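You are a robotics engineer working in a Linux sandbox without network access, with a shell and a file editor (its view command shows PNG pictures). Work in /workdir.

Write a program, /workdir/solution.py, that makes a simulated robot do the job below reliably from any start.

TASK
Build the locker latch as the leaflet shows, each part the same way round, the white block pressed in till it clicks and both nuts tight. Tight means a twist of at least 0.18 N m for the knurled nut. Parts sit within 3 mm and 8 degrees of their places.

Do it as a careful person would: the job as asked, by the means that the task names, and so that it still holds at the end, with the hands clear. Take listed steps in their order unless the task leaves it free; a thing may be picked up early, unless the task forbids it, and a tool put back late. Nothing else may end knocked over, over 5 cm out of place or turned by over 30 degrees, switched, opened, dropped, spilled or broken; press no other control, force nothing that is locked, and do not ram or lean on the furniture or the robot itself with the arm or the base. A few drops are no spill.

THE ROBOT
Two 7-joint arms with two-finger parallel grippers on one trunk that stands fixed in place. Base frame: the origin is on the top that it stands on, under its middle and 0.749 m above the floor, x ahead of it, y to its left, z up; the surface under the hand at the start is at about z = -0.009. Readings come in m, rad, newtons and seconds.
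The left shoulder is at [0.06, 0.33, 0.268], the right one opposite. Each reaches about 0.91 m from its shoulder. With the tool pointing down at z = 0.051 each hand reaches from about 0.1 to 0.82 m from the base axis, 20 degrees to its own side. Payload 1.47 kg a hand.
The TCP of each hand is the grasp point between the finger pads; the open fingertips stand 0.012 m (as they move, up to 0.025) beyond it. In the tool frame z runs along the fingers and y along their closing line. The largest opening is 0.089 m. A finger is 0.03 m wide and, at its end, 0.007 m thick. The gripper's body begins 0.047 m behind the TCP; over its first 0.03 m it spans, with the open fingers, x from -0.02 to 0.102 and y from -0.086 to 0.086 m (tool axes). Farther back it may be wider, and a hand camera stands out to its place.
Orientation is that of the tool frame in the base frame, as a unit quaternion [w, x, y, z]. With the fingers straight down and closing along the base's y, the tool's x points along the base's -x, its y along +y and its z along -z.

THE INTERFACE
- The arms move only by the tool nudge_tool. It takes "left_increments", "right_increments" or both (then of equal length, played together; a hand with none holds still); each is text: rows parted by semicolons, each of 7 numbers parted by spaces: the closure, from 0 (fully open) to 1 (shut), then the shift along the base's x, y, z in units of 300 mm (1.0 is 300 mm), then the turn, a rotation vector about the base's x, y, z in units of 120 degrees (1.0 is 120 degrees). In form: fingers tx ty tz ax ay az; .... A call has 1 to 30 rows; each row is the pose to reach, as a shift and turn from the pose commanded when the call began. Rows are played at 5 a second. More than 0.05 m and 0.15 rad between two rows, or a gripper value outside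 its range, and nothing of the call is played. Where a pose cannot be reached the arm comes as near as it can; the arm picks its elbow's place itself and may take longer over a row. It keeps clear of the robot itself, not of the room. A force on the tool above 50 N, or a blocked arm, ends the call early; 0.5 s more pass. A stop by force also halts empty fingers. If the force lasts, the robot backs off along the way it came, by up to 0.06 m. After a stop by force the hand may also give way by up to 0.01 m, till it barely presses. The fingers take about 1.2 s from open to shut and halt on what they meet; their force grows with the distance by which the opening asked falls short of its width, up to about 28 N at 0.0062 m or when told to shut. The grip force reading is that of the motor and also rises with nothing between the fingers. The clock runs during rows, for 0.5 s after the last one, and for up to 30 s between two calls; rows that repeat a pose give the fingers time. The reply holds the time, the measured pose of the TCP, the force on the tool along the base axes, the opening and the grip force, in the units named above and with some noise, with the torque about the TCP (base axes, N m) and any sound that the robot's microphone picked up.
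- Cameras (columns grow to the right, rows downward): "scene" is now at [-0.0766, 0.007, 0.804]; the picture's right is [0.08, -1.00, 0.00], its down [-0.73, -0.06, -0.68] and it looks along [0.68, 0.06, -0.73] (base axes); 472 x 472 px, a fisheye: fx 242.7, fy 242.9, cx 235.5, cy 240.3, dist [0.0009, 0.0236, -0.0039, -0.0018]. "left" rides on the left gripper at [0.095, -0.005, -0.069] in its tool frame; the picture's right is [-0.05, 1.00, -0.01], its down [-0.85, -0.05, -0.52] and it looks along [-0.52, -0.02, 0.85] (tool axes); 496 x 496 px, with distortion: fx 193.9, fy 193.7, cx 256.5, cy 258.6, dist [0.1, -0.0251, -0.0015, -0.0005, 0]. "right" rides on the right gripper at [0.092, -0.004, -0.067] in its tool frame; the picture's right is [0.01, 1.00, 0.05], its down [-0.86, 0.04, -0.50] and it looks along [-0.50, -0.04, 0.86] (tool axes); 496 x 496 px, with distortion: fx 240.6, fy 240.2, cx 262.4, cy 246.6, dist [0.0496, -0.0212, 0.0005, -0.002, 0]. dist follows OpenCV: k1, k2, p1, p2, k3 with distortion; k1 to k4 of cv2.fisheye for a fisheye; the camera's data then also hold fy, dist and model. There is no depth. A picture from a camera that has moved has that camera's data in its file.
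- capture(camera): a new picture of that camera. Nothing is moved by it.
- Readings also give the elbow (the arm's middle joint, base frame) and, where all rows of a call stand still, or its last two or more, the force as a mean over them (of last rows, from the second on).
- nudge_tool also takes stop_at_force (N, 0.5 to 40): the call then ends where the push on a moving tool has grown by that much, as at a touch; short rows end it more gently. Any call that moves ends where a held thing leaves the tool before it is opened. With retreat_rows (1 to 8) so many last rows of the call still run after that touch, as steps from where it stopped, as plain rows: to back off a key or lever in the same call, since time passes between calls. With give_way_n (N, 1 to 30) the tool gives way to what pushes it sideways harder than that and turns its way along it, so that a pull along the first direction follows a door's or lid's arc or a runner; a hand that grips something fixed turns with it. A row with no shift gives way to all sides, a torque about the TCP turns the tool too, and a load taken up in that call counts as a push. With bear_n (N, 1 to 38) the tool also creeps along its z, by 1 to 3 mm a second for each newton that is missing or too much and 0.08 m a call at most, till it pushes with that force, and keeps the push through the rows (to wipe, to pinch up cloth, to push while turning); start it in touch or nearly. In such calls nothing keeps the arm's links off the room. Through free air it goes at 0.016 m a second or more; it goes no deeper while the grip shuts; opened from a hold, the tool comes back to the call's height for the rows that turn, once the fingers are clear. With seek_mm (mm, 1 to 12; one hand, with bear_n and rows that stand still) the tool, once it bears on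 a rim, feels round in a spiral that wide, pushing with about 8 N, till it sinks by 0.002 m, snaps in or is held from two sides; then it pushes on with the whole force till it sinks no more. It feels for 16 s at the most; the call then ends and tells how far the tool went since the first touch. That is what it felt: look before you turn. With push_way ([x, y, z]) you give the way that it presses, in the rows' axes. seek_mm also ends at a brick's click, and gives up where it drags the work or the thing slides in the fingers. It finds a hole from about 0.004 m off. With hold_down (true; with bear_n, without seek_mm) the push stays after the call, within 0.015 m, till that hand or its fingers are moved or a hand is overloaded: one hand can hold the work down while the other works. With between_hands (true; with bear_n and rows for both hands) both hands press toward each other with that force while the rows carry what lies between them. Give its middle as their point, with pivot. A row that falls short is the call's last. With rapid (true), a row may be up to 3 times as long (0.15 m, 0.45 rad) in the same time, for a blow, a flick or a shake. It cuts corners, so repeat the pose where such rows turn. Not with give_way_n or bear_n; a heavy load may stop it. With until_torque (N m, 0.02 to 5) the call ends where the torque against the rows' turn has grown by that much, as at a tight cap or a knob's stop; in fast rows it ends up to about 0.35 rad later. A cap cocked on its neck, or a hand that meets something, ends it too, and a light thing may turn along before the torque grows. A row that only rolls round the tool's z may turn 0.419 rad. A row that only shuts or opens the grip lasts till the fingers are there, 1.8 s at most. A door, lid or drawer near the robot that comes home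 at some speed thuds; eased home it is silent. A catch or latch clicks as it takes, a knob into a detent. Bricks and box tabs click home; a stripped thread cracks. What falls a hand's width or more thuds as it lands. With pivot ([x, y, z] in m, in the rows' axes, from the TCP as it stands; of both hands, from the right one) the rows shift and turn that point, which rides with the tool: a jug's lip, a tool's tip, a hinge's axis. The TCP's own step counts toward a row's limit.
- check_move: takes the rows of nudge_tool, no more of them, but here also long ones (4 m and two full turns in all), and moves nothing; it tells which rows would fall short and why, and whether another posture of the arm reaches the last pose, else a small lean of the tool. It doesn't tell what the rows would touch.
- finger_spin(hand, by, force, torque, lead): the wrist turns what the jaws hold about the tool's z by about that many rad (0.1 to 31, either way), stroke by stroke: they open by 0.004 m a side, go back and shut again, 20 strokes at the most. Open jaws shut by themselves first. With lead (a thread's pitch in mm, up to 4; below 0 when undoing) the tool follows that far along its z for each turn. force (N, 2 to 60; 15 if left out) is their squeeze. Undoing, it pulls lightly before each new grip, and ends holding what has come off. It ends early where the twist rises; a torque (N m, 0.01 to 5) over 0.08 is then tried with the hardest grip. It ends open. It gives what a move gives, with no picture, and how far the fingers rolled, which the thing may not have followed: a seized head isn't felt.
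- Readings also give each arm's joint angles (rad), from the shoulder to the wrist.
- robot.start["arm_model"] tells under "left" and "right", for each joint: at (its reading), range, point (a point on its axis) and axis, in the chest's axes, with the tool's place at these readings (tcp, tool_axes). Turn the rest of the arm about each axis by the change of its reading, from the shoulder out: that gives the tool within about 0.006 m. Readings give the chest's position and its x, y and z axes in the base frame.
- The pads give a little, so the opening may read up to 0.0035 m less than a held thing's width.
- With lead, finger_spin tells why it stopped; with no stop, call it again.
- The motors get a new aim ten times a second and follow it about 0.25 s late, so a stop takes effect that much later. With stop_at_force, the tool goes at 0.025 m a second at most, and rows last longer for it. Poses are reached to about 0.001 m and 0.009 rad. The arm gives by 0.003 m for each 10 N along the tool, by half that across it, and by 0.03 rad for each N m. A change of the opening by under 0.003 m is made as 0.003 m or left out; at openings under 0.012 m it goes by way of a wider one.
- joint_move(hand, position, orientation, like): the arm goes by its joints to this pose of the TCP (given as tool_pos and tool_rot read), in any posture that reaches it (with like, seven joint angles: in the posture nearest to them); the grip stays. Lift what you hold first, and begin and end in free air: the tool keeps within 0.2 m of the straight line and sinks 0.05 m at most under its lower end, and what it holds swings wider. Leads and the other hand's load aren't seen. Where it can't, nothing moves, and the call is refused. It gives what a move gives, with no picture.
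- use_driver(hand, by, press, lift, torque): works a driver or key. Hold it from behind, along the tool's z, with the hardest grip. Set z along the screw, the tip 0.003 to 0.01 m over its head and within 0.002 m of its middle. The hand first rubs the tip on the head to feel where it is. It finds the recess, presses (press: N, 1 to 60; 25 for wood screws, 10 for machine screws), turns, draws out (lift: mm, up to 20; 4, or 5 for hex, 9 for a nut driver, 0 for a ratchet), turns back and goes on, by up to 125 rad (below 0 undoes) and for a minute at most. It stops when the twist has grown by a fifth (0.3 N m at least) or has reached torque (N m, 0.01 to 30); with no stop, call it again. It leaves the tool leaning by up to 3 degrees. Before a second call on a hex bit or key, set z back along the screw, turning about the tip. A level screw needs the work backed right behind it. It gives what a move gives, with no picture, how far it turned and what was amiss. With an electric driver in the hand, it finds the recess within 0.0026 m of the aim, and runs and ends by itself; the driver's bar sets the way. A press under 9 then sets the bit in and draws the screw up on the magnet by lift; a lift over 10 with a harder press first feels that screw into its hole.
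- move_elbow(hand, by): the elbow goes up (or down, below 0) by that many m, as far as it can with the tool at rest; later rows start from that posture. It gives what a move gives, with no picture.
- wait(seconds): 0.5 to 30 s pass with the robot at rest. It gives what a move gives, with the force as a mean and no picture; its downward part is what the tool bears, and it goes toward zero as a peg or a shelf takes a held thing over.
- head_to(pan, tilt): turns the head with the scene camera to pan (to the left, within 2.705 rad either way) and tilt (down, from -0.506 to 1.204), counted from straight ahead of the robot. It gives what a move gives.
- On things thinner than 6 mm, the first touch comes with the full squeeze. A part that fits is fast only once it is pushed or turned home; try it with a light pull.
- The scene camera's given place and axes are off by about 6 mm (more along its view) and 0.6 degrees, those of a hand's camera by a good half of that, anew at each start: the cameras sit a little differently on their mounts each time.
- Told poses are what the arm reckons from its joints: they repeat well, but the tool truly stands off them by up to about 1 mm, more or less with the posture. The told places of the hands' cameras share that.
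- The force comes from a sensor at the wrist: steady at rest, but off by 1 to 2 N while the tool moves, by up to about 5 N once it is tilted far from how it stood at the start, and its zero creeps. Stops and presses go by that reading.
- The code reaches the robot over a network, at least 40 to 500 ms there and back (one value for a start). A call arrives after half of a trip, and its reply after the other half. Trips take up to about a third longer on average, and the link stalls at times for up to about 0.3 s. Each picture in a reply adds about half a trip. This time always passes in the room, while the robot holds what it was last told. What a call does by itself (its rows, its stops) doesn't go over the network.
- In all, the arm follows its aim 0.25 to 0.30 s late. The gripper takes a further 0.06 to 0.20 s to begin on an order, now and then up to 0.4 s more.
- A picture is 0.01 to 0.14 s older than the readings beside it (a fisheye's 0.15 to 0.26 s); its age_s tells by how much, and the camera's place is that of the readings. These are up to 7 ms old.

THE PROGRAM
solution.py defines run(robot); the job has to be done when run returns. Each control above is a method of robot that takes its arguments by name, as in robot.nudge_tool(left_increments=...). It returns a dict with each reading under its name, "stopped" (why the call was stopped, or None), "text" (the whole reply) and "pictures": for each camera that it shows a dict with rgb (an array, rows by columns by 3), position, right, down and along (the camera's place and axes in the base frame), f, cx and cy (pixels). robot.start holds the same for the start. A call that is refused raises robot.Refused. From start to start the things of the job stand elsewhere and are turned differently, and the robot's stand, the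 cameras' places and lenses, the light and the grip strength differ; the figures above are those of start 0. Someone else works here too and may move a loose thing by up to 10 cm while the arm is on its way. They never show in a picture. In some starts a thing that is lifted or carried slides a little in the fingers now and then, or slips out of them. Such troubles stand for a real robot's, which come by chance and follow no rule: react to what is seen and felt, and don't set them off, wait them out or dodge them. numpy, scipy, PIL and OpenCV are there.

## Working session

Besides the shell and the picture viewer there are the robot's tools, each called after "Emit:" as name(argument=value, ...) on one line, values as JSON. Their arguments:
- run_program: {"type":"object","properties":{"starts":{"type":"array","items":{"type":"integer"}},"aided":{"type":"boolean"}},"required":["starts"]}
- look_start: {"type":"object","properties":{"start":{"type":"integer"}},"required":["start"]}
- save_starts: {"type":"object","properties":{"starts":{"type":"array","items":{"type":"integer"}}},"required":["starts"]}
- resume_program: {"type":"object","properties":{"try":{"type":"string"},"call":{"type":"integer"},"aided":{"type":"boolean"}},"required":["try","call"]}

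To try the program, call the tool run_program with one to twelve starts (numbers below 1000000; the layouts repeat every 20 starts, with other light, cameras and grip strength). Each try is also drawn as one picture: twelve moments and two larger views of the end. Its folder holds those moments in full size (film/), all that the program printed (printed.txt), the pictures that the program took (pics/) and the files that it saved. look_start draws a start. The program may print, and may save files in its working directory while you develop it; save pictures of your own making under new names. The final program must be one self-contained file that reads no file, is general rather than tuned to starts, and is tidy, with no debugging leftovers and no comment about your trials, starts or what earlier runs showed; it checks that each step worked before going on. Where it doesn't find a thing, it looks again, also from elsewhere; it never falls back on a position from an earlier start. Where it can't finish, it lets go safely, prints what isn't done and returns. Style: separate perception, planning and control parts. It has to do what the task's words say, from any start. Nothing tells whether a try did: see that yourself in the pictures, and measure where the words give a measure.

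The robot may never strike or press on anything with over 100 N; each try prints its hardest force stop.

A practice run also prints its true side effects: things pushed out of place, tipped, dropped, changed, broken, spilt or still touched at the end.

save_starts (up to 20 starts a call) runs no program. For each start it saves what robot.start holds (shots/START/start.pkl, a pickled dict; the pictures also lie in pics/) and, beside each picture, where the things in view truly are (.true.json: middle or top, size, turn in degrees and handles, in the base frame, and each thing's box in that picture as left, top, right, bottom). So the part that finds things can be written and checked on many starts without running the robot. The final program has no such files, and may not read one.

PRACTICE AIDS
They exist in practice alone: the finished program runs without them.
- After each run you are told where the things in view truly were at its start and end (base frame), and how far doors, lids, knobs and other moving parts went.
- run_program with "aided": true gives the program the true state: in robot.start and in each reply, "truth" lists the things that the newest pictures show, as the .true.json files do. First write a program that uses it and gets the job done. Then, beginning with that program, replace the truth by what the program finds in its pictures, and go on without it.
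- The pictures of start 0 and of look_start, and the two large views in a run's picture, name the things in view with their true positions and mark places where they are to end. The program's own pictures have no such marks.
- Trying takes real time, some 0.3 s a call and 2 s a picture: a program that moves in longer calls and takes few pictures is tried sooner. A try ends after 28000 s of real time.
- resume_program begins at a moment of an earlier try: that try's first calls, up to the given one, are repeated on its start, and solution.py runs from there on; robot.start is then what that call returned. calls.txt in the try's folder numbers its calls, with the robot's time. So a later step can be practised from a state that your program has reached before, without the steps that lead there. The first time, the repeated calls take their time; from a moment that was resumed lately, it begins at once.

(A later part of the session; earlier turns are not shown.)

```bash
cd /workdir && cat src/f_scene.py src/e1_search.py
```

```text
# =============================================================================
# Perception: what is known of the bench
# =============================================================================

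SURE = 0.85
LIKELY = 0.5


def under(body, points, margin):
    """Which points lie within a body's outline as seen from above."""
    sides = ConvexHull(body.corners[:, :2]).equations
    return (points[..., :2] @ sides[:, :2].T + sides[:, 2]).max(axis=-1) < margin


def tops(bodies, points):
    """The height of the highest of these bodies at each point."""
    above = points * [1, 1, 0] + UP
    return 1 - np.min([body.shape.cast(body.pose.local(above), -body.pose.rot[2:])[0] for body in bodies], axis=0)


def plainness(kind):
    """Sorts the parts that are easiest to tell first: the cover, then those with strong colours."""
    main = kind.shape.materials[0]
    return not kind.is_cover, main == "steel", -MATERIALS[main][1][0], len(kind.shape.materials)


def likely_places(kind, cells, layers):
    """The places of a plan that have the most of a part's materials."""
    width = kind.shape.radius / (3 * MM) / 3
    heat = sum(np.sqrt(np.maximum(blurred(layer, width) - 1.2 * blurred(layer, 3 * width), 0) + 0.003)
               * {"steel": 0.3, "chrome": 0, "slot": 0, "hole": 2}.get(name, 1)
               for name, layer in zip(MATERIALS, layers) if name in kind.shape.materials)
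    peaks = (heat == ndimage.maximum_filter(heat, int(6 * width))) & (heat > np.median(heat) + 0.06)
    return cells[peaks][np.argsort(-heat[peaks])][:5 if kind.turns < ROUND else 16]


@dataclass(eq=False)
class Part:
    """One part of the kit. Its pose is None while it is held or lost; its seat, while it is loose."""
    kind: Kind
    pose: Pose = None
    seat: int = None
    fastened: bool = False
    last_seen: np.ndarray = None

    @property
    def body(self):
        return Body(self.kind.shape, self.pose)

    @property
    def done(self):
        return self.seat is not None and (self.fastened or not self.kind.fastening)

    def lose(self):
        self.last_seen, self.pose, self.seat, self.fastened = self.body.middle, None, None, False


class Scene:
    """The board with the case, the things round it and the parts."""

    def __init__(self):
        self.kinds, self.parts, self.colours, self.refuted = [], [], {}, []
        self.table = self.board = self.fittings = self.case = self.leaflet = self.basket = None

    def locate(self, case_pose):
        """Lays the bench out round a rough pose of the case."""
        self.set_board(USUAL_SCALE, case_pose)
        self.case = Body(USUAL_CASE, case_pose, 0.01)
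        self.leaflet = Body(EASEL, self.table.pose @ Pose(pos=(0, 0.2, 0)), 0.03)

    def set_board(self, scale, pose):
        self.board, self.fittings = (Body(shape.scaled(scale), pose) for shape in (BOARD, FITTINGS))
        self.table = Body(TABLE, pose.raised(-self.board.shape.size[2]))

    def furniture(self):
        """The tall things that stand about."""
        wall = self.leaflet and Body(WALL, self.leaflet.pose, 0.02)
        return [body for body in (self.leaflet, wall, self.basket, *ROBOT_STAND) if body]

    def low_things(self):
        fixed = [self.table, self.board, self.fittings, self.case] if self.board else []
        return fixed + [part.body for part in self.parts if part.pose]

    def obstacles(self):
        return self.low_things() + self.furniture()

    @property
    def free_height(self):
        """Above this height there is nothing but furniture."""
        return self.board.pose.pos[2] + 0.06 if self.board else 0.29

    def near(self, place, reach):
        return [body for body in self.low_things()
                if body is self.table or body.distances(place[None], 2 * reach)[0] < reach]

    def loose(self, kind=None):
        return [part for part in self.parts if part.seat is None and kind in (None, part.kind)]

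    def lost(self, kind=None):
        return [part for part in self.loose(kind) if not part.pose]

    def in_seat(self, kind, seat):
        return next((part for part in self.parts if part.kind is kind and part.seat == seat), None)

    def seat_pose(self, kind, seat):
        return self.case.pose @ Pose(pos=kind.seats[seat])

    def measure(self, views, scale, case_pose):
        """Takes over the calibration, and finds the board and the colours of the bench."""
        self.case = Body(CASE.scaled(scale), case_pose)
        self.set_board(scale, fit_pose(views, BOARD.scaled(scale), case_pose, [2 * MM, 2 * MM, 0, 0, 0, 0.01]))
        self.kinds = [kind.scaled(scale) for kind in KIT]
        self.parts = [Part(kind) for kind in self.kinds for _ in kind.seats]
        patches = (self.board.pose(grid(0.35, 0.13, 5 * MM) + [0, 0.033, 0]),
                   self.table.pose(grid(0.2, 0.04, 5 * MM) - [0, 0.16, 0]))
        for camera in {view.camera for view in views}:
            own = [view for view in views if view.camera == camera]
            self.colours[camera] = [np.median(np.vstack([view.colours_at(patch) for view in own]), axis=0)
                                    for patch in patches]

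    def read(self, view):
        """Adds to a view what its colours tell, once those of the bench are known."""
        if view.camera in self.colours:
            view.materials = weigh_materials(view, *self.colours[view.camera], self.board)
        return view

    def find_leaflet(self, views, half, step, margin):
        """Searches near where the leaflet should be; tells whether it is there."""
        pose = search_edges(views, SHEET, self.leaflet.pose, half, np.linspace(-2.4, 2.4, 9) * half[1], step)
        self.leaflet = Body(EASEL, fit_pose(views, SHEET, pose, [step, step, 0, 0, 0, 0.02]), margin)
        note("leaflet", self.leaflet.pose.pos * 1000, pose.yaw / DEG, edge_support(views, SHEET, self.leaflet.pose)[0])  # DEV
        return edge_support(views, SHEET, self.leaflet.pose)[0] > 0.5

    def find_basket(self, views):
        """Looks for a basket beyond either end of the board."""
        trials = []
        for end, scale in itertools.product((-1, 1), (0.93, 0.98, 1.03, 1.08)):
            shape, pose = BASKET.scaled(scale), self.table.pose @ Pose(pos=(end * 0.51, 0.05, 0))
            facing = [view for view in views if view.sees(view.project(pose(shape.points))).mean() > 0.25]
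            if facing:
                pose = likeness(facing, shape, pose, grid(0.05, 0.12, 6 * MM).reshape(-1, 3) @ pose.rot.T)[1]
                pose = search_edges(facing, shape, pose, (0.03, 0.02), np.arange(-6, 7, 2) * DEG, 3 * MM)
                trials.append((*settle(facing, shape, pose, [3 * MM, 3 * MM, 2 * MM, 0, 0, 0.02]), scale))
        for score, pose, scale in best_of(trials):
            note("basket", pose.pos * 1000, pose.yaw / DEG, scale, score)  # DEV
            self.basket = Body(FULL_BASKET.scaled(scale), pose, 4 * MM) if score > 0.3 else None

    def open_views(self, views, place, radius, count):
        """The views that show a place best, from different sides."""
        points = place + radius * BALL * [1, 1, 0.3]
        worth = {}
        for view in views:
            shown = view.sees(view.project(points))
            for body in self.furniture() if shown.mean() > 0.6 else ():
                shown &= ~body.hides(view.pose.pos, points)
            if shown.mean() > 0.6:
                worth[view] = shown.mean() ** 2 * unit(view.pose.pos - place)[2] ** 0.5 / view.pixel_size(place)
        chosen = []
        while worth and len(chosen) < count:
            chosen.append(max(worth, key=worth.get))
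            del worth[chosen[-1]]
            for view in worth:
                worth[view] *= min(0.6 + angle_between(view.pose.pos - place, chosen[-1].pose.pos - place), 1)
        return chosen

    def material_map(self, views):
        """A plan of the bench: its cells, and for each layer how much of it they show."""
        cells = self.board.pose(grid(0.54, 0.3, 3 * MM) - [0, 0.04, 0])
        points = cells.reshape(-1, 3)
        points[:, 2] = tops([self.table, self.board], points) + 13 * MM
        total, count = np.zeros((len(LAYERS), len(points)), np.float32), np.zeros(len(points), np.float32)
        for view in views:
            pixels = view.project(points)
            column, row = np.clip(pixels + 0.5, 0, min(view.clear.shape) - 1).astype(int).T
            shown = view.sees(pixels)
            for body in self.furniture():
                shown[shown] = ~body.hides(view.pose.pos, points[shown])
            weight = shown * (0.3 / np.linalg.norm(points - view.pose.pos, axis=1)) ** 3
            total += np.maximum(view.materials[:, row, column], 0) * np.float32(weight / 100)
            count += weight
        return cells, (total / (count + 0.05)).reshape(-1, *cells.shape[:2])

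    def find_parts(self, views):
        """Looks in these views for all parts whose place isn't known."""
        cells, layers = self.material_map(views)
        finds, in_case = [], under(self.case, cells, 6 * MM)
        for kind in sorted(filter(self.lost, self.kinds), key=plainness):
            taken = np.any([in_case, *(under(part.body, cells, 6 * MM) for part in self.parts if part.pose)], axis=0)
            for weights, doubt in ((np.where(taken, 0.1, 1), 0), (in_case, 0.15)):
                for place in likely_places(kind, cells, layers * weights):
                    refuted = any(other is kind and norm((place - spot)[:2]) < 8 * MM for other, spot in self.refuted)
                    if self.lost(kind) and not refuted:
                        score, pose, _ = self.recognise_at(views, kind, place)
                        note("   ", kind.name, place * 1000, score, _) if score > 0.45 else None  # DEV
                        finds.append((score - doubt, kind, pose))
                        self.adopt(finds[-1:], SURE)
        self.adopt(finds, LIKELY)

    def adopt(self, finds, least):
        """Gives lost parts the best of these finds, where no other part lies."""
        for score, kind, pose in best_of(finds, len(finds)):
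            if score > least and self.lost(kind):
                body, others = Body(kind.shape, pose), [part.body for part in self.parts if part.pose]
                if all(body.gap(other, MM) > -2 * MM and norm(body.middle - other.middle) > 8 * MM for other in others):
                    self.lost(kind)[0].pose = pose

    def recognise_at(self, views, kind, place, count=4):
        """The score, the pose and the lead over other poses of a part of this kind near a place."""
        radius = kind.shape.radius
        neighbours = self.near(np.r_[place[:2], self.board.pose.pos[2] + 0.01], radius + 0.03)
        heights = tops(neighbours, place + grid(0.8 * radius, 0.8 * radius, 3 * MM).reshape(-1, 3))
        levels = np.unique(np.quantile(heights, [0.02, 0.3, 0.6, 0.85, 0.97], method="nearest").round(4))
        place = np.r_[place[:2], np.median(heights) + 8 * MM]
        views = self.open_views(views, place, radius, count)
        return recognise(views, kind, place, levels, neighbours) if views else (0, None, 0)

    def refit(self, views, kind, pose, spread, reach=0.0):
        """The score and pose of a part that should be within a level reach of this pose."""
        if reach:
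            pose = likeness(views, kind.shape, pose, grid(reach, reach, MM).reshape(-1, 3))[1]
        screens = [body for body in self.near(pose.pos, 0.06) if body is not self.table]
        return settle(views, kind.shape, pose, spread, screens)

    def seated_height(self, views, kind, seat):
        """How far over its seat these views show a part, the right way round; None if they show none."""
        place = self.seat_pose(kind, seat)
        [(score, pose)] = best_of(self.refit(views, kind, place.raised(height), TIPPED)
                                  for height in np.arange(0, kind.proud + MM, 3 * MM))
        rivals = [self.refit(views, kind, other, LEVEL)[0] for other in look_alikes(kind.shape, pose)
                  if kind.turn_between(pose, other) > 1]
        shift, spin = pose(kind.shape.middle) - place(kind.shape.middle), place.step_to(pose)[3:]
        height = float(np.clip(shift[2], 0, kind.proud))
        note("check", kind.name, score, max(rivals + [0]), edge_support(views, kind.shape, pose)[0], np.r_[shift, spin] * 1000); mark(self, "check", kind, pose, len(views), score)  # DEV
        on_pin = kind.entry > 8 * MM
        straight = norm(spin[:2]) < (12 if on_pin else 6) * DEG and (kind.turns == ROUND or abs(spin[2]) < 7 * DEG)
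        shown = score > LIKELY or edge_support(views, kind.shape, pose)[0] > 0.65
        right_way = score > max(rivals, default=0) - 0.08
        return height if shown and straight and right_way and norm(shift - UP * height) < 2.2 * MM else None

    def presence(self, views, part, if_hidden):
        """How plainly these views show a part where it is taken to be."""
        shape = part.kind.shape
        screens = [body for body in self.opaque(self.case) if body.pose is not part.pose]
        if edge_support(views, shape, part.pose, screens)[1] < 40:
            return if_hidden
        pose = fit_pose(views, shape, part.pose, [MM, MM, 0.5 * MM, 0, 0, 0.05], screens=screens)
        colours = np.mean([sweep_colours(view, shape, pose, np.zeros((1, 3)), screens) for view in views])
        note("   presence", part.kind.name, edge_support(views, shape, pose, screens)[0] + colours) if edge_support(views, shape, pose, screens)[0] + colours < 0.5 else None  # DEV
        return edge_support(views, shape, pose, screens)[0] + colours

    def opaque(self, *more):
        """The parts, and more bodies, that hide what lies behind them."""
        bodies = [part.body for part in self.parts if part.pose] + list(more)
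        return [body for body in bodies if "glass" not in body.shape.materials]

    def sight_case(self, view, extra):
        """The case's pose as this view tells it, with an extra body in the way, and the support for that."""
        shape, believed = self.case.shape, self.case.pose
        screens = [body for body in self.opaque(extra) if body.shape is not shape]
        starts = believed, search_edges([view], shape, believed, (3 * MM, 3 * MM), [0], 0.75 * MM)
        poses = [fit_pose([view], shape, start, [MM, MM, 0.5 * MM, 0.003, 0.003, 0.01], (4, 3, 2, 1.5), screens)
                 for start in starts]
        [(share, pose)] = best_of((edge_support([view], shape, pose, screens)[0], pose) for pose in poses)
        note("   case", believed.step_to(pose) * 1000, share)  # DEV
        return pose if share > 0.3 else believed, share

    def anchor(self, views, extra):
        """Shifts views so that they show the case just where it is taken to be."""
        sightings = [self.sight_case(view, extra) for view in views]
        if any(share < 0.6 for _, share in sightings) and self.follow_case(views):
            sightings = [self.sight_case(view, extra) for view in views]
        for view, (pose, _) in zip(views, sightings):
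            view.told = self.case.pose @ pose.inv() @ view.told

    def follow_case(self, views):
        """Tells whether the case has been pushed away; if so, the board with all that is on it goes along."""
        shape, believed = self.case.shape, self.case.pose
        found = search_edges(views, shape, believed, (0.06, 0.06), np.arange(-10, 11) * DEG, 2 * MM)
        stay, pose = (fit_pose(views, shape, start, [0.01, 0.01, 0, 0, 0, 0.1], (6, 6, 4, 4, 3, 2, 1.5))
                      for start in (believed, found))
        [(share, pose)] = best_of((edge_support(views, shape, fit, self.opaque())[0], fit) for fit in (stay, pose))
        if share < 0.4 or np.abs(pose(shape.corners) - self.case.corners).max() < 3 * MM:
            return False
        motion = pose @ believed.inv()
        note("CASE MOVED", believed.step_to(pose) * 1000)  # DEV
        riders = [part for part in self.parts if part.pose and under(self.board, part.body.middle, 0)]
        for thing in (self.board, self.fittings, self.case, *riders):
            thing.pose = motion @ thing.pose
        return True


# =============================================================================
# Perception: searching pictures for things
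# =============================================================================

def spot_case(view):
    """The rough pose of the case in an overview: dark pockets inside a wooden frame."""
    step = 2.5 * MM
    cells = grid(0.35, 0.5, step) + [0.38, 0, 0.01]
    pixels = view.project(cells)
    colours = sample(view.colours, pixels)
    detail = np.clip(colours - cv2.GaussianBlur(colours, (0, 0), 4), -0.15, 0.15)
    detail *= view.sees(pixels)[..., None]
    plan = grid(0.125, 0.125, step) / USUAL_SCALE
    distance, solid = CASE_IN_JIG.cast(plan.reshape(-1, 3) + UP, -UP[None])
    seen = np.where(np.isfinite(distance), CASE_IN_JIG.materials[solid], "").reshape(plan.shape[:2])
    best = -np.inf, None
    for yaw in range(0, 360, 3):
        score = sum(cv2.filter2D(channel, -1, ndimage.rotate(np.float32(seen == material), -yaw,
                                                             reshape=False, order=1))
                    for material, channel in (("wood", detail[..., 2]), ("black", -detail[..., 0])))
        if score.max() > best[0]:
            best = score.max(), level_pose(cells.reshape(-1, 3)[score.argmax()] - 6 * MM * UP, yaw * DEG)
    return best[1]


def sweep_edges(view, shape, pose, shifts, step):
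    """For each shift of a shape, how well its edges lie along the view's, from -1 to 1."""
    index, crease = shape.visible_edges(pose.local(view.pose.pos))
    index = index[~crease]
    index = index[::len(index) // 150 + 1]
    world = pose(shape.points[index])
    along = unit(view.project(world + shape.tangents[index] @ pose.rot.T * MM) - view.project(world))
    double = np.c_[along[:, 1] ** 2 - along[:, 0] ** 2, -2 * along[:, 0] * along[:, 1]]
    blur = 1 if step < 2.5 * view.pixel_size(pose(shape.middle)) else 2
    grain = view.grain(blur, view.project(world + shifts[:, None]))
    return np.average((grain * double).sum(axis=2), axis=1, weights=shape.lengths[index])


def search_edges(views, shape, pose, half, yaws, step):
    """The level shift and turn of a pose that puts a shape best on the edges in the views."""
    shifts = grid(*half, step).reshape(-1, 3) @ turn_z(pose.yaw).T
    best = -np.inf, pose
    for yaw in yaws:
        turned = Pose(turn_z(yaw) @ pose.rot, pose.pos)
        scores = sum(sweep_edges(view, shape, turned, shifts, step) for view in views)
        if scores.max() > best[0]:
            best = scores.max(), turned.shifted(shifts[scores.argmax()])
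    return best[1]


def case_in_view(view, shape, starts):
    """The case's pose as one view alone tells it, fitted from the best of some starts, and its support."""
    poses = [fit_pose([view], shape, start, [0.01] * 3 + [0.02, 0.02, 0.04], reaches)
             for start in starts for reaches in ((8, 6, 4, 3, 2, 1.5), (3, 2, 1.5))]
    return max(((pose, edge_support([view], shape, pose)[0]) for pose in poses), key=lambda fit: fit[1])


def fingers_in_view(view, tool):
    """The pose that the open fingers seem to have."""
    pose = search_edges([view], OPEN_FINGERS, tool, (0.015, 0.015), [0], 1.5 * MM)
    return fit_pose([view], OPEN_FINGERS, pose, [0.005] * 3 + [0.01] * 3, (8, 6, 4, 3, 2))


def calibrate(views, hand_views, rough):
    """Finds the kit's scale and the case's pose, and sets the mounts of the cameras.

    The views of the case may stand a little off their told places, as the arms do.
    Each hand view comes with the tool's pose. Also gives the views that agree.
    """
    mounts, first = [view.mount for view, _ in hand_views], 7 + 6 * len(hand_views)
    fingers = [(EdgeMatch(view, OPEN_FINGERS, fingers_in_view(view, tool), 2), tool) for view, tool in hand_views]
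    spread = np.r_[0.05, [0.02] * 3, 0, 0, 0.05, ([0.005] * 3 + [0.008] * 3) * len(mounts),
                   ([0.12 * MM] * 3 + [0.0005] * 3) * len(views)]

    def apply(unknowns):
        for mount, values in zip(mounts, unknowns[7:first].reshape(-1, 6)):
            mount[:] = values
        return [rough.stepped(unknowns[1:7] + off) for off in unknowns[first:].reshape(-1, 6)]

    def misses(unknowns):
        scale = (USUAL_SCALE + unknowns[0]) / size
        return np.concatenate([match.misses(pose, scale) for match, pose in zip(matches, apply(unknowns))]
                              + [match.misses(tool) for match, tool in fingers])

    poses = [search_edges([view], USUAL_CASE, rough, (0.03, 0.03), np.arange(-4, 5, 2) * DEG, 2.5 * MM)
             for view in views]
    unknowns, shape, size = np.zeros(len(spread)), USUAL_CASE, USUAL_SCALE
    for depths in ((-7 * MM, 0, 7 * MM), (0,), (0,)):
        fits = [case_in_view(view, shape, [pose.shifted(unit(pose.pos - view.pose.pos) * depth) for depth in depths])
                for view, pose in zip(views, poses)]
        agree = [support > max(0.35, *(0.85 * fit[1] for fit, other in zip(fits, views) if other.camera == view.camera))
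                 for view, (_, support) in zip(views, fits)]
        note("   case in views", np.array([f[1] for f in fits]))  # DEV
        matches = [EdgeMatch(view, shape, pose, 2) for view, (pose, _) in zip(views, fits)]
        weights = np.concatenate([match.weights * good for match, good in zip(matches, agree)]
                                 + [2 * match.weights for match, _ in fingers])
        for tolerance in (30, 5, 1.5, 0.9):
            unknowns = robust_solve(misses, weights, unknowns, spread, tolerance)
        poses, size = apply(unknowns), USUAL_SCALE + unknowns[0]
        shape = CASE_IN_JIG.scaled(size)
    note("calibrated", size, np.ravel(mounts) * 1000, "jitter", unknowns[first:].reshape(-1, 6).std(0) * 1000)  # DEV
    return size, rough.stepped(unknowns[1:7]), list(itertools.compress(views, agree))
```

```bash
cd /workdir && cat src/e2_colour.py; cat dev/env.py dev/hist.py dev/pic.py dev/sm.sh dev/lg.sh
```

```text
# =============================================================================
# Perception: recognising parts by their colours and edges
# =============================================================================

# Ranges of log brightness, saturation and hue (degrees), all against the board's grey.
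# A material without a hue may take on the colour of the table.
MATERIALS = {
    "red": ((-3, 3), (0.28, 9), (8, 44)),
    "orange": ((-3, 3), (0.3, 9), (41, 72)),
    "brass": ((-3, 3), (0.3, 9), (60, 105)),
    "yellow": ((-3, 3), (0.4, 9), (66, 100)),
    "green": ((-3, -0.2), (0.22, 9), (150, 220)),
    "blue": ((-3, 3), (0.26, 9), (212, 270)),
    "glass": ((-0.8, 0.3), (0.045, 0.25), (180, 265)),
    "white": ((-0.6, 3), (0.035, 0.2), (25, 125)),
    "steel": ((-1.3, 3), (-1, 0.09), None),
    "chrome": ((-2, 3), (-1, 0.2), None),
    "black": ((-9, -0.5), (-1, 0.15), None),
    "hole": ((-9, -0.1), (-1, 9), None),
    "slot": ((-9, 0.2), (-1, 0.3), None),
}
LAYERS = [*MATERIALS, "any", "plain"]


def within(values, low, high, softness):
    return np.clip(0.5 + np.minimum(values - low, high - values) / softness, 0, 1)


def dark_dots(image, size):
    """How much darker each pixel is than what lies round it on all sides."""
    lines = np.ones((1, size)), np.ones((size, 1)), np.eye(size), np.eye(size)[::-1]
    return np.min([cv2.morphologyEx(image, cv2.MORPH_BLACKHAT, np.uint8(line)) for line in lines], axis=0)


def weigh_materials(view, grey, table_colour, board):
    """For each layer and pixel, from -100 to 100, how the pixel speaks for that material."""
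    table, tint = np.float32(table_colour - grey), view.colours - np.float32(grey)
    tint[view.rgb.min(axis=2) > 215, 1:] = 0.02, 0.05  # glare has no colour of its own
    bare = view.outside(board.hulls())[..., None] * table
    pixels_per_mm = MM * view.focal[0] / max(view.pose.pos[2] - board.pose.pos[2], 0.08)
    light = cv2.resize((tint - bare)[..., 0] * view.clear, None, fx=0.25, fy=0.25)
    light = cv2.medianBlur(np.uint8(np.clip(light, -0.3, 0.3) * 400 + 128), int(10 * pixels_per_mm) * 2 + 3)
    tint[..., 0] -= cv2.resize(np.float32(light) - 128, tint.shape[1::-1]) / 400
    brightness, chroma, contrast = tint[..., 0], tint[..., 1:], tint - bare

    hue_change = np.linalg.norm(blurred(contrast[..., 1:], 0.8), axis=2) / (0.06 + 0.2 * np.abs(bare[..., 1]))
    odd = within(np.hypot(np.maximum(contrast[..., 0] / 0.15, -contrast[..., 0] / 0.4), hue_change), 1, 1e3, 0.8)
    unshaded = within(np.hypot(np.maximum(contrast[..., 0], 0) / 0.12, hue_change), 1, 1e3, 1.2)
    peak, dip = (cv2.morphologyEx(brightness, way, np.ones((int(3 * pixels_per_mm) * 2 + 3,) * 2))
                 for way in (cv2.MORPH_TOPHAT, cv2.MORPH_BLACKHAT))
    glint = cv2.dilate(within(blurred(peak, 0.8), 0.22, 9, 0.25), np.ones((int(pixels_per_mm) * 2 + 1,) * 2))
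    dot = within(dark_dots(brightness, int(5 * pixels_per_mm) * 2 + 5), 0.2, 9, 0.2)
    signs = {"steel": 0.15 * odd + 0.55 * unshaded, "chrome": 1.6 * glint - 0.6, "hole": 1.8 * dot - 0.8,
             "slot": 1.6 * within(dip, 0.15, 9, 0.15) - 0.6}

    saturation, hue = cv2.cartToPolar(chroma[..., 0], chroma[..., 1], angleInDegrees=True)
    mirrored = np.clip(chroma @ table[1:] / (table[1:] @ table[1:] + 1e-4), 0, 1.3)
    own_saturation = np.linalg.norm(chroma - mirrored[..., None] * table[1:], axis=2)
    layers = []
    for name, (shades, strengths, hues) in MATERIALS.items():
        amount = saturation if hues else own_saturation
        fit = within(brightness, *shades, 0.3) * within(amount, *strengths, 0.02 + 0.3 * amount)
        fit *= within(hue, *hues, 10) if hues else 1
        layers.append(fit * signs.get(name, odd) - (1 - fit))
    return np.int8(np.array([*layers, 2 * odd - 1, 0 * odd]) * (100 * view.clear))


def sweep_colours(view, shape, pose, shifts, screens=()):
    """For each shift of a shape, how well the colours match, up to 1.

    Its materials should show inside its outline, and its main one not round it.
    Each further material counts as a mark, however small it is.
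    """
    eye, middle = view.pose.pos, pose(shape.middle)
    cells = grid(1.3, 1.3, 1 / 10) * shape.radius
    points = Pose(turn_onto(UP, unit(eye - middle)), middle)(cells).reshape(-1, 3)
    distance, solid = shape.cast(pose.local(eye), (points - eye) @ pose.rot)
    pixels, inside = view.project(points), np.isfinite(distance)
    beyond = ndimage.distance_transform_edt(~inside.reshape(cells.shape[:2])).ravel()
    ring, inside = (beyond > 1.5) & (beyond < 3.5) & view.sees(pixels), inside & view.sees(pixels)
    for screen in screens:
        inside[inside] = ~screen.hides(eye, eye + (points - eye)[inside] * distance[inside, None])
    layers = np.array([LAYERS.index(material) for material in shape.materials])
    layer = layers[solid[inside]]
    count = np.bincount(layer, minlength=1)[layer]
    weights = np.where(layer == layers[0], 0.85 / (count + 6), 0.25 / (count + 2))
    moved = pixels + (view.project(middle + shifts) - view.project(middle))[:, None]
    columns, rows = np.clip(moved + 0.5, 0, min(view.clear.shape) - 1).astype(int).transpose(2, 0, 1)
    match = view.materials[layer, rows[:, inside], columns[:, inside]] @ weights
    spill = np.maximum(view.materials[layers[0], rows[:, ring], columns[:, ring]], 0).sum(axis=1)
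    return (match - 1.3 * spill / (ring.sum() + 1)) / 100


def likeness(views, shape, pose, shifts):
    """The best score of a shape over these shifts, and its pose there."""
    scores = np.mean([sweep_colours(view, shape, pose, shifts) + sweep_edges(view, shape, pose, shifts, 2 * MM)
                      for view in views], axis=0)
    return scores.max(), pose.shifted(shifts[scores.argmax()])


def best_of(trials, count=1):
    return sorted(trials, key=lambda trial: -trial[0])[:count]


def climb(views, shape, pose):
    """Tips and shifts a shape step by step for as long as it looks more alike."""
    shifts = np.array(list(itertools.product(np.arange(-2, 3) * 1.5 * MM, repeat=3)))
    score, pose = likeness(views, shape, pose, shifts)
    for angle in np.array([6, 6, 6, 4, 4, 2]) * MM / shape.radius:
        pivot = Pose(pos=pose(shape.middle))
        tipped = [pivot @ Pose(turn(axis * angle)) @ pivot.inv() @ pose for axis in (X, -X, Y, -Y, Z, -Z)]
        [(score, pose)] = best_of([(score, pose), *(likeness(views, shape, p, shifts) for p in tipped)])
    return pose


def settle(views, shape, pose, spread, screens=()):
    """Fits a shape to the edges; gives its score, up to about 2, and its pose.

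    A pose gains by each edge that it explains and loses by each that it lacks.
    """
    pose = fit_pose(views, shape, pose, spread, screens=screens)
    share, length = edge_support(views, shape, pose, screens)
    usual = sum(10 * shape.radius / view.pixel_size(pose(shape.middle)) for view in views)
    colours = np.mean([sweep_colours(view, shape, pose, np.zeros((1, 3)), screens) for view in views])
    return colours + 0.3 + (share - 0.3) * length / usual, pose


def look_alikes(shape, pose):
    """The poses that leave the bulk of a shape where it is, but turned over or end for end."""
    bulk = np.vstack([solid.corners for solid in shape.solids if len(solid.corners) < 20] or [shape.corners])
    size, pivot = np.ptp(bulk, axis=0), Pose(pos=(bulk.min(axis=0) + bulk.max(axis=0)) / 2)
    return [pose @ pivot @ Pose(rot) @ pivot.inv() for rot in Rotation.create_group("O").as_matrix()
            if np.abs(np.abs(rot) @ size - size).max() < 3.5 * MM and np.trace(rot) < 2.9]


LEVEL = np.array([2 * MM, 2 * MM, 0.7 * MM, 0.003, 0.003, 0.1])
TIPPED = np.array([2 * MM, 2 * MM, 2 * MM, 0.1, 0.1, 0.1])


def rough_poses(views, kind, place, levels):
    """The best few ways for a part to lie on one of the levels near a place, with their scores."""
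    radius = kind.shape.radius
    across = grid(*[8 * MM + 0.12 * radius] * 2, 2 * MM + 0.02 * radius).reshape(-1, 3)
    shifts = np.vstack([across + UP * level for level in levels])
    trials = []
    for up in kind.rests:
        span = 2 * np.pi / (kind.turns if abs(up[2]) > 0.999 else 1)
        for yaw in np.arange(0, span, min(20 * DEG, 8 * MM / radius)):
            trials.append(likeness(views, kind.shape, kind.resting(up, yaw, place * [1, 1, 0]), shifts))
    return best_of(trials, 4)


def recognise(views, kind, place, levels, neighbours):
    """Finds a part near a place, on whatever face it lies or leans.

    Gives its score, its pose, and by how much this beats any other way round.
    """
    shape = kind.shape

    def judged(start, spread):
        score, pose = settle(views, shape, start, spread, [b for b in neighbours if b.shape is not TABLE])
        gap = min(Body(shape, pose).gap(body, 6 * MM) for body in neighbours)
        return score - 0.05 * max(abs(gap) / MM - 1.5, 0), kind.unrolled(pose)

    trials = rough_poses(views[:2], kind, place, levels)
    if trials[0][0] < 0.45:
        return *trials[0], 0
    finds, spread = [judged(start, LEVEL) for _, start in trials], LEVEL
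    [(score, pose)] = best_of(finds)
    if len(levels) > 1 or score < 1:
        leaning = [judged(climb(views[:3], shape, start), TIPPED) for _, start in trials[:3]]
        if best_of(leaning)[0][0] > score + 0.08:
            finds, pose, spread = leaning, best_of(leaning)[0][1], TIPPED
    finds += [judged(other, spread) for other in look_alikes(shape, pose) if kind.turn_between(pose, other) > 1]
    [(score, pose)] = best_of(finds)
    rival = max([0, *(value for value, other in finds if kind.turn_between(pose, other) > 1)])
    return score, pose, score - rival
import sys,pickle,glob,time,os,json
sys.path.insert(0,'/workdir/dev')
from mont import mont
def note(*a): print(*a)
def keep(*a,**k): pass
def mark(*a,**k): pass
_ST={}
for _f in sorted(glob.glob('/workdir/src/*.py')): exec(compile(open(_f).read(),_f,'exec'))
np.set_printoptions(precision=2,suppress=True,linewidth=190)
def qpose(st,h):
    q=st[h+'_tool_rot']; return Pose(Rotation.from_quat(list(q[1:])+[q[0]]).as_matrix(),st[h+'_tool_pos'])
def draw(v,bodies,k=2,gain=1.4,box=None):
    """picture with model edges; box=(cx,cy,half) crop"""
    if box is None: n=int(v.rgb.shape[0]*k); A=np.array([[k,0,(k-1)/2],[0,k,(k-1)/2]],float)
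    else: n=k; k=n/(2*box[2]); A=np.array([[k,0,n/2-k*box[0]],[0,k,n/2-k*box[1]]])
    im=np.clip(cv2.warpAffine(np.float32(v.rgb),A,(n,n),flags=cv2.INTER_CUBIC)*gain,0,255).astype(np.uint8)
    for b in bodies:
        i,_=b.shape.visible_edges(b.pose.local(v.pose.pos)); w=b.pose(b.shape.points[i]); w=w[v.pose.local(w)[:,2]>0.005]
        for p in (v.project(w)*k+A[:,2]).clip(-100,5000): cv2.circle(im,(int(p[0]*16),int(p[1]*16)),10,(255,0,255),-1,cv2.LINE_AA,4)
    return im
def around(v,b,n=240,gain=1.4,more=(),pad=1.2):
    al=v.project(b.corners).clip(0,496); lo,hi=al.min(0),al.max(0); c=(lo+hi)/2
    return draw(v,[b,*more],n,gain,(c[0],c[1],(hi-lo).max()/2*pad+4))
def label(im,t,y=12):
    cv2.putText(im,t,(2,y),cv2.FONT_HERSHEY_SIMPLEX,0.42,(255,255,0),1,cv2.LINE_AA); return im
def load(run):
    d=glob.glob(f'/workdir/runs/{run}_*' if isinstance(run,str) else f'/workdir/runs/{run:03d}_*')[0]; f=open(d+'/shots.pkl','rb'); out=[]
    while True:
        try: out.append(pickle.load(f))
        except Exception: return out
def trace(*a): pass
def tag(t): pass
class FakeRobot:
    """kinematic stand-in for dry runs"""
    class Refused(Exception): pass
    def __init__(s,n):
        s.start=pickle.load(open(f'/workdir/shots/{n}/start.pkl','rb')); s.start['truth']=[]
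        for c in ('scene','left','right'):
            for t in json.load(open(f'/workdir/shots/{n}/pics/000_{c}.true.json'))['things']:
                if not any(u['name']==t['name'] and u['centre']==t['centre'] for u in s.start['truth']): s.start['truth'].append(t)
        s.st=dict(s.start); s.st['stopped']=None; s.st['text']=''; s.L={h:Linkage(s.start['arm_model'][h],Pose(pos=s.start['chest position'])) for h in HANDS}; s.jm=0
    def put(s,h,q):
        t=s.L[h].place(q)[0]; x,y,z,w=Rotation.from_matrix(t.rot).as_quat(); s.st.update({h+'_joint angles':list(q),h+'_tool_pos':list(t.pos),h+'_tool_rot':[w,x,y,z]})
    def nudge_tool(s,**k):
        h='left' if 'left_increments' in k else 'right'; R=np.array([r.split() for r in k[h+'_increments'].split(';')],float); t=qpose(s.st,h); assert len(R)<=30
        P=[t.stepped(r[1:]*np.repeat([.3,120*DEG],3)) for r in R]; q=np.array(s.st[h+'_joint angles'])
        for a,b in zip([t]+P,P):
            d=a.step_to(b); assert norm(d[:3])<=.05 and norm(d[3:])<=.15,d; q2=s.L[h].solve(q,b); q=q2 if q2 is not None else (print('IKFAIL',q,b.pos),q)[1]
        s.put(h,q); s.st[h+'_opening']=(1-R[-1,0])*.089; s.st['t']+=len(R)*.2+.8; return s.st
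    def joint_move(s,hand,position,orientation,like): s.put(hand,np.array(like)); s.st['t']+=5; s.jm+=1; return s.st
    def check_move(s,**k): return s.st
    capture=head_to=wait=check_move
def shots(d):
    f=open(d+'/shots.pkl','rb'); out=[]
    while True:
        try: out.append(pickle.load(f))
        except Exception: return out
DATA={int(d.split('start')[1]):d for d in ['/workdir/runs/011_start0','/workdir/runs/011_start1']+glob.glob('/workdir/runs/012_*')}
def truths(S):
    T=[]
    for p in S:
        for t in p['st'].get('truth') or []:
            if not any(u['name']==t['name'] and norm(np.subtract(u['centre'],t['centre']))<0.005 for u in T): T.append(t)
    return T
class Replay:
    class Refused(Exception): pass
    def __init__(s,S): s.S=S; s.start=dict(S[0]['st']); s.rig=Rig(s,Scene())
    def capture(s,camera): return dict(s.p['st'],pictures={camera:s.p})
    def view(s,i):
        s.p=s.S[i]; v=s.rig.look(s.p['cam']); v.tag=s.p['tag']; v.cam=s.p['cam']; v.i=i; return v
def calibrated(n):
    S=shots(DATA[n]); R=Replay(S); k,rot,pos,M=pickle.load(open('/workdir/dev/cal.pkl','rb'))[n]
    for c in M: R.rig.mounts[c][:]=M[c]
    return [R.view(i) for i in range(len(S)) if S[i]['tag']!='leaflet'],k,Pose(rot,pos),truths(S)
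def true_parts(n,k):
    br,bp,res=pickle.load(open('/workdir/dev/true.pkl','rb'))[n]; kit={q.name:q.scaled(k) for q in KIT}
    return Pose(br,bp),[(kit[a],Pose(r,p),t) for a,r,p,t in res]
def stream(f):
    f=open(f,'rb'); out=[]
    while True:
        try: out.append(pickle.load(f))
        except Exception: return out
class Run:
    """a finished try: views and the scene as they were at each mark"""
    def __init__(s,d):
        s.d=d if '/' in d else glob.glob('/workdir/runs/%03d_start%s'%(int(d.split(':')[0]),d.split(':')[1]))[0]; s.S=shots(s.d); s.M=stream(s.d+'/marks.pkl'); s.R=Replay(s.S); s.kinds=None
    def at(s,call): return min(s.M,key=lambda m:abs(m['call']-call))
    def scene(s,m):
        z=m['scene']; sc=Scene(); k=z['scale']; P=lambda p:p and Pose(*p)
        sc.set_board(k,P(z['board'])); sc.case=Body(CASE.scaled(k),P(z['case'])); sc.leaflet=Body(EASEL,P(z['leaflet']),.006); sc.colours=z['colours']
        if z['basket']: sc.basket=Body(FULL_BASKET.scaled(z['basket'][1]),P(z['basket'][0]),.004)
        s.kinds=sc.kinds=s.kinds or [q.scaled(k) for q in KIT]; sc.parts=[Part(q) for q in sc.kinds for _ in q.seats]
        for p,(a,b) in zip(sc.parts,z['parts']): p.pose,p.seat=P(a),b
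        for c in z['mounts']: s.R.rig.mounts[c][:]=z['mounts'][c]
        s.R.rig.scene=sc; return sc,[q for q in sc.kinds if q.name==m['name']][0],P(m['pose'])
    def views(s,ii): return [s.R.view(i) for i in ii]
"""hist.py run:start name-regex [from to]: true moves of things"""
exec(open('/workdir/dev/env.py').read())
import re
S=shots(glob.glob('/workdir/runs/%03d_start%s'%(int(sys.argv[1].split(':')[0]),sys.argv[1].split(':')[1]))[0]); a,b=(int(x) for x in (sys.argv[3:5] or (0,99999))); seen=[]
for i,p in enumerate(S):
    for t in p['st'].get('truth') or []:
        if re.search(sys.argv[2],t['name']):
            same=[u for u in seen if u['name']==t['name']][-4:]; rnd=re.search('bush|nut|spacer',t['name'])
            if not any(np.abs(np.subtract(u['centre'],t['centre'])).max()<.0015 and abs(u.get('tilt',0)-t.get('tilt',0))<2 and (rnd or abs(wrap((u['yaw']-t['yaw'])*DEG))<2.5*DEG) for u in ([u for u in seen if u['name']==t['name']] if rnd else same[-1:])):
                seen.append(t)
                if a<=p['call']<=b: print(f"c{p['call']} s{i}",p['tag'],t['name'].split()[-1],*np.round(np.array(t['centre'])*1000).astype(int),'y',int(t['yaw']),'t',t.get('tilt'))
"""pic.py run:start shots x,y,z(mm) half(mm): zoomed shots round a point"""
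exec(open('/workdir/dev/env.py').read())
ims=[]; A=sys.argv[1:]; N=int(os.environ.get('N',220))
for d,ss,P,h in zip(A[::4],A[1::4],A[2::4],A[3::4]):
    r=Run(d); r.scene(r.M[-1]); P=np.array(P.split(','),float)*MM
    for v in r.views(list(map(int,ss.split(',')))): ims.append(label(draw(v,[],N,1.5,(*v.project(P[None])[0],float(h)*MM/v.pixel_size(P))),f'{d} s{v.i} {v.tag}'))
mont(ims,'/workdir/v/a.png',min(len(ims),1330//N),1,False)
# sm.sh run start [regex]: the main events
W=${W:-130} bash /workdir/dev/lg.sh $1 $2 ${A:-0} ${B:-99999} | grep -E "${3:-transfer|SETBACK|no view|Error|way back|refused|miss}" | cut -d' ' -f1,3- | sed -E 's/(latch|door|brass|knurled) //; s/ (block|circuit)//; s/transfer/T/; s/-0\. /0 /g; s/\. / /g; s/\.\]/]/g'
# lg.sh run start from-call to-call [exclude regex]
awk -v a=$3 -v b=$4 '{ if ($2 ~ /^c[0-9]+$/) c=substr($2,2)+0; if (c>=a && c<=b) print }' /workdir/runs/$(printf %03d $1)_start$2/log.txt | grep -v -E "case in view|'stop_at_force'.*: force\"|${5:-zzzz}" | sed -E 's/^\[[0-9]+ (c[0-9]+ s[0-9]+) r[0-9]+\]/\1/; s/ +/ /g; s/\[ /[/g' | cut -c1-${W:-170}
```

```bash
cd /workdir && W=170 bash dev/sm.sh 23 327 | head -90
```

```text
c117 T sensor seat left 1.652 37.63 26.63 [0 0 31.45] [0 0 -1] [0 0 -1]
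c152 T relay seat left 1.084 26.03 15.03 [-1.9 0 32.28] [0 0 -1] [0 0 -1]
c204 T terminal free right 2.883 31.92 20.92 [0 -20.93 29.41] [0.82 0 -0.57] [-0.57 0 -0.82]
c235 T terminal seat right 0.8501 23.36 12.36 [0 0 32.72] [0 0 -1] [0 0 -1]
c291 T ejector free right 1.309 22.41 11.41 [0 9.79 29.51] [-0.42 0 -0.91] [-0.42 0 -0.91]
c321 T ejector seat right 0.9396 22.41 11.41 [0 1.5 31.49] [0 0 -1] [0 0 -1]
c355 T solenoid seat right 1.015 29.83 18.83 [0 0 31.6] [0 0 -1] [0 0 -1]
c403 T bush seat left 7.229 22.41 11.41 [-4.44 0 35.34] [0.17 0 -0.98] [0.17 0 -0.98]
c421 refused joint_move it found no way there; nothing moved
c423 refused joint_move it found no way there; nothing moved
c425 refused joint_move it found no way there; nothing moved
c429 SETBACK bush the left arm has no clear way there
c450 T bush seat right 0.5487 22.41 11.41 [0 0 28.59] [0 0 -1] [0 0 -1]
c491 T bush seat right 0.5196 22.41 11.41 [0 0 28.59] [0 0 -1] [0 0 -1]
c529 T pawl seat right 0.435 27.93 16.93 [22.45 0 26.1 ] [0 0 -1] [0 0 -1]
c604 T claw seat right 0.9513 33.64 22.64 [-22.67 0 26.06] [0 0 -1] [0 0 -1]
c683 T spacer seat right 0.617 24.32 13.32 [0 0 32.04] [0 0 -1] [0 0 -1]
c724 T spacer free right 2.842 24.32 13.32 [22.32 0 27.71] [-0.64 0 -0.77] [0.77 0 -0.64]
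c740 SETBACK spacer it slipped out of the fingers
c1007 T cover seat left 0.8851 24.32 13.32 [1.5 0 30.8] [0 0 -1] [0 0 -1]
c1045 T nut seat left 0.3577 35.54 24.54 [0 0 26.01] [0 0 -1] [0 0 -1]
c1084 T nut seat left 0.268 35.54 24.54 [0 0 26.01] [0 0 -1] [0 0 -1]
```

```bash
cd /workdir && export OMP_NUM_THREADS=1 OPENBLAS_NUM_THREADS=1; W=170 bash dev/lg.sh 23 327 715 1007 | head -120; python3 dev/hist.py 23:327 'spacer|claw'
```

```text
c718 s141 swing right False [-0.21 -0.45 -0.11 3.01 0.09 0.68 -2.36] [-0.48 -0.47 0. 3.02 -0.14 0.7 2.54]
c721 s141 > joint_move {'hand': 'right', 'position': array([0.37, -0.44, 0.18])} {}
c724 s142 inspect spacer [231.38 -395.58 -0.11] 1.23 1.23
c724 s142 transfer spacer free right 2.842 24.32 13.32 [22.32 0. 27.71] [-0.64 -0. -0.77] [0.77 0. -0.64]
c725 s142 swing right False [-0.5 -0.47 0.03 3.02 -0.12 0.7 2.52] [-0.21 -0.06 -0.7 2.75 0.39 1.07 0.31]
c728 s142 > joint_move {'hand': 'right', 'position': array([0.31, -0.54, 0.18])} {}
c732 s143 hover 1.171 [0.51 -1.17 0.05 -0. 0. -1.11]
c734 s143 at grip [0.83 0.3 0.15 -2.13 -1.29 -0.19] [0.4 -0.6 0.7]
c735 s143 closed 12.2 13.32 [0. 0. 0.2]
c736 s144 load [-0.19 0.06 0.15 -0.24 13.99 -1.32] 0.6007 97.01 12.2
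c740 s144 > nudge_tool {} {'stopped': 'stopped in row 5 (right hand): the held thing left the tool; the commanded pose is now the measured one', 'stopped in row 5 (right 
c740 s144 SETBACK spacer it slipped out of the fingers
c749 s146 case [-0.07 1.16 -0.09 0.34 0.1 -0.91] 0.7817
c749 s146 case [0.19 0.97 0.32 2.09 2.07 -3.01] 0.7429
c758 s149 spacer [536.8 -145.32 6.36] 0.6847 0.6847
c758 s149 spacer [353.47 66.61 17.78] 0.4629 0.1375
c758 s149 spacer [367.63 -76.82 17.78] 0.6508 0.6508
c767 s152 inspect spacer [536.27 -143.69 0.12] 0.05595 0
c800 s162 swing left False [1.58 -0.93 -1.04 2.49 -0.65 1.38 -1.9 ] [0.18 -0. 0. 2.13 0.11 1.11 -2.41]
c803 s162 > joint_move {'hand': 'left', 'position': array([0.37, 0.22, 0.18])} {}
c830 s171 swing left False [0.16 -0.98 -0.29 2.84 -0.16 1.38 -2.47] [1.28 -0.77 0. 2.76 0.07 1.27 -2.67]
c833 s171 > joint_move {'hand': 'left', 'position': array([0.22, 0.04, 0.18])} {}
c842 s173 swing right False [0.74 -1.26 -0.86 2.71 -0.67 1.58 -1.77] [-0.21 -0.23 0. 2.37 0.11 1.1 -2.45]
c845 s173 > joint_move {'hand': 'right', 'position': array([0.37, -0.44, 0.18])} {}
c866 s180 spacer [350.47 66.44 17.78] 0.4853 0.4853
c920 s197 swing left False [1.4 -1.35 -1.18 2.24 -1.01 1.73 -1.58] [0.14 -0.22 0. 2.37 0.14 1.06 -2.12]
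c923 s197 > joint_move {'hand': 'left', 'position': array([0.39, 0.33, 0.18])} {}
c962 s209 spacer [-7.94 292.45 6.36] 0.7645 0.7645
c962 s209 spacer [131.54 270.34 6.36] 0.6528 0.1483
c965 s209 swing left False [-0.61 -0.46 -0.42 2.15 -0.18 1.41 -1.4 ] [2.71 -0.57 0. 3.07 -0.1 0.77 2.7 ]
c968 s209 > joint_move {'hand': 'left', 'position': array([0.31, 0.12, 0.18])} {}
c972 s210 swing left False [2.56 -0.58 0.21 3.07 0.07 0.77 2.59] [2.65 -0.57 0. 3.06 0.09 0.77 -2.74]
c976 s210 > joint_move {'hand': 'left', 'position': array([0.22, 0.04, 0.18])} {}
c983 s212 inspect spacer [-8.47 292.24 1.6 ] 0.03239 0
c983 s212 FAILURE spacer no spacer is to be found 
c985 s212 swing left False [2.8 -0.69 0.09 3.03 0.12 0.94 -2.89] [0.95 0.22 0. 2.14 -0.2 0.79 1.69]
c989 s212 > joint_move {'hand': 'left', 'position': array([0.22, 0.04, 0.18])} {}
c998 s215 case [0.13 1.22 0.13 -0.94 1.18 -2.69] 0.7242
c998 s215 case [0.36 0.77 0.19 0.03 1.11 -1.06] 0.7595
c998 s215 case [0.17 1.03 -0.15 2.25 0.52 0.61] 0.6613
c1007 s218 inspect latch cover [403.68 -209.76 22.99] 1.087 0.6168
c1007 s218 transfer latch cover seat left 0.8851 24.32 13.32 [1.5 0. 30.8] [0. 0. -1.] [-0. 0. -1.]
c7 s0 head claw 412 205 11 y -4 t 0
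c7 s0 head spacer 490 -183 16 y -14 t 0
c7 s0 head spacer 232 -400 0 y -176 t 90
c617 s126 above claw 282 31 45 y -87 t 0
c630 s127 close claw 282 31 27 y -86 t 2
c671 s129 close claw 282 31 18 y -86 t 0
c696 s136 above spacer 351 67 68 y -13 t 1
c709 s137 close spacer 351 67 20 y -13 t 0
c746 s144 close spacer 375 -141 23 y 69 t 90
c1020 s220 above spacer 276 58 66 y 74 t 91
c1032 s221 close spacer 276 59 40 y 74 t 90
```

```bash
cd /workdir && export OMP_NUM_THREADS=1 OPENBLAS_NUM_THREADS=1; N=260 python3 dev/pic.py 23:327 146,147,148,215,216 375,-141,23 60
```

```text
(no output)
```

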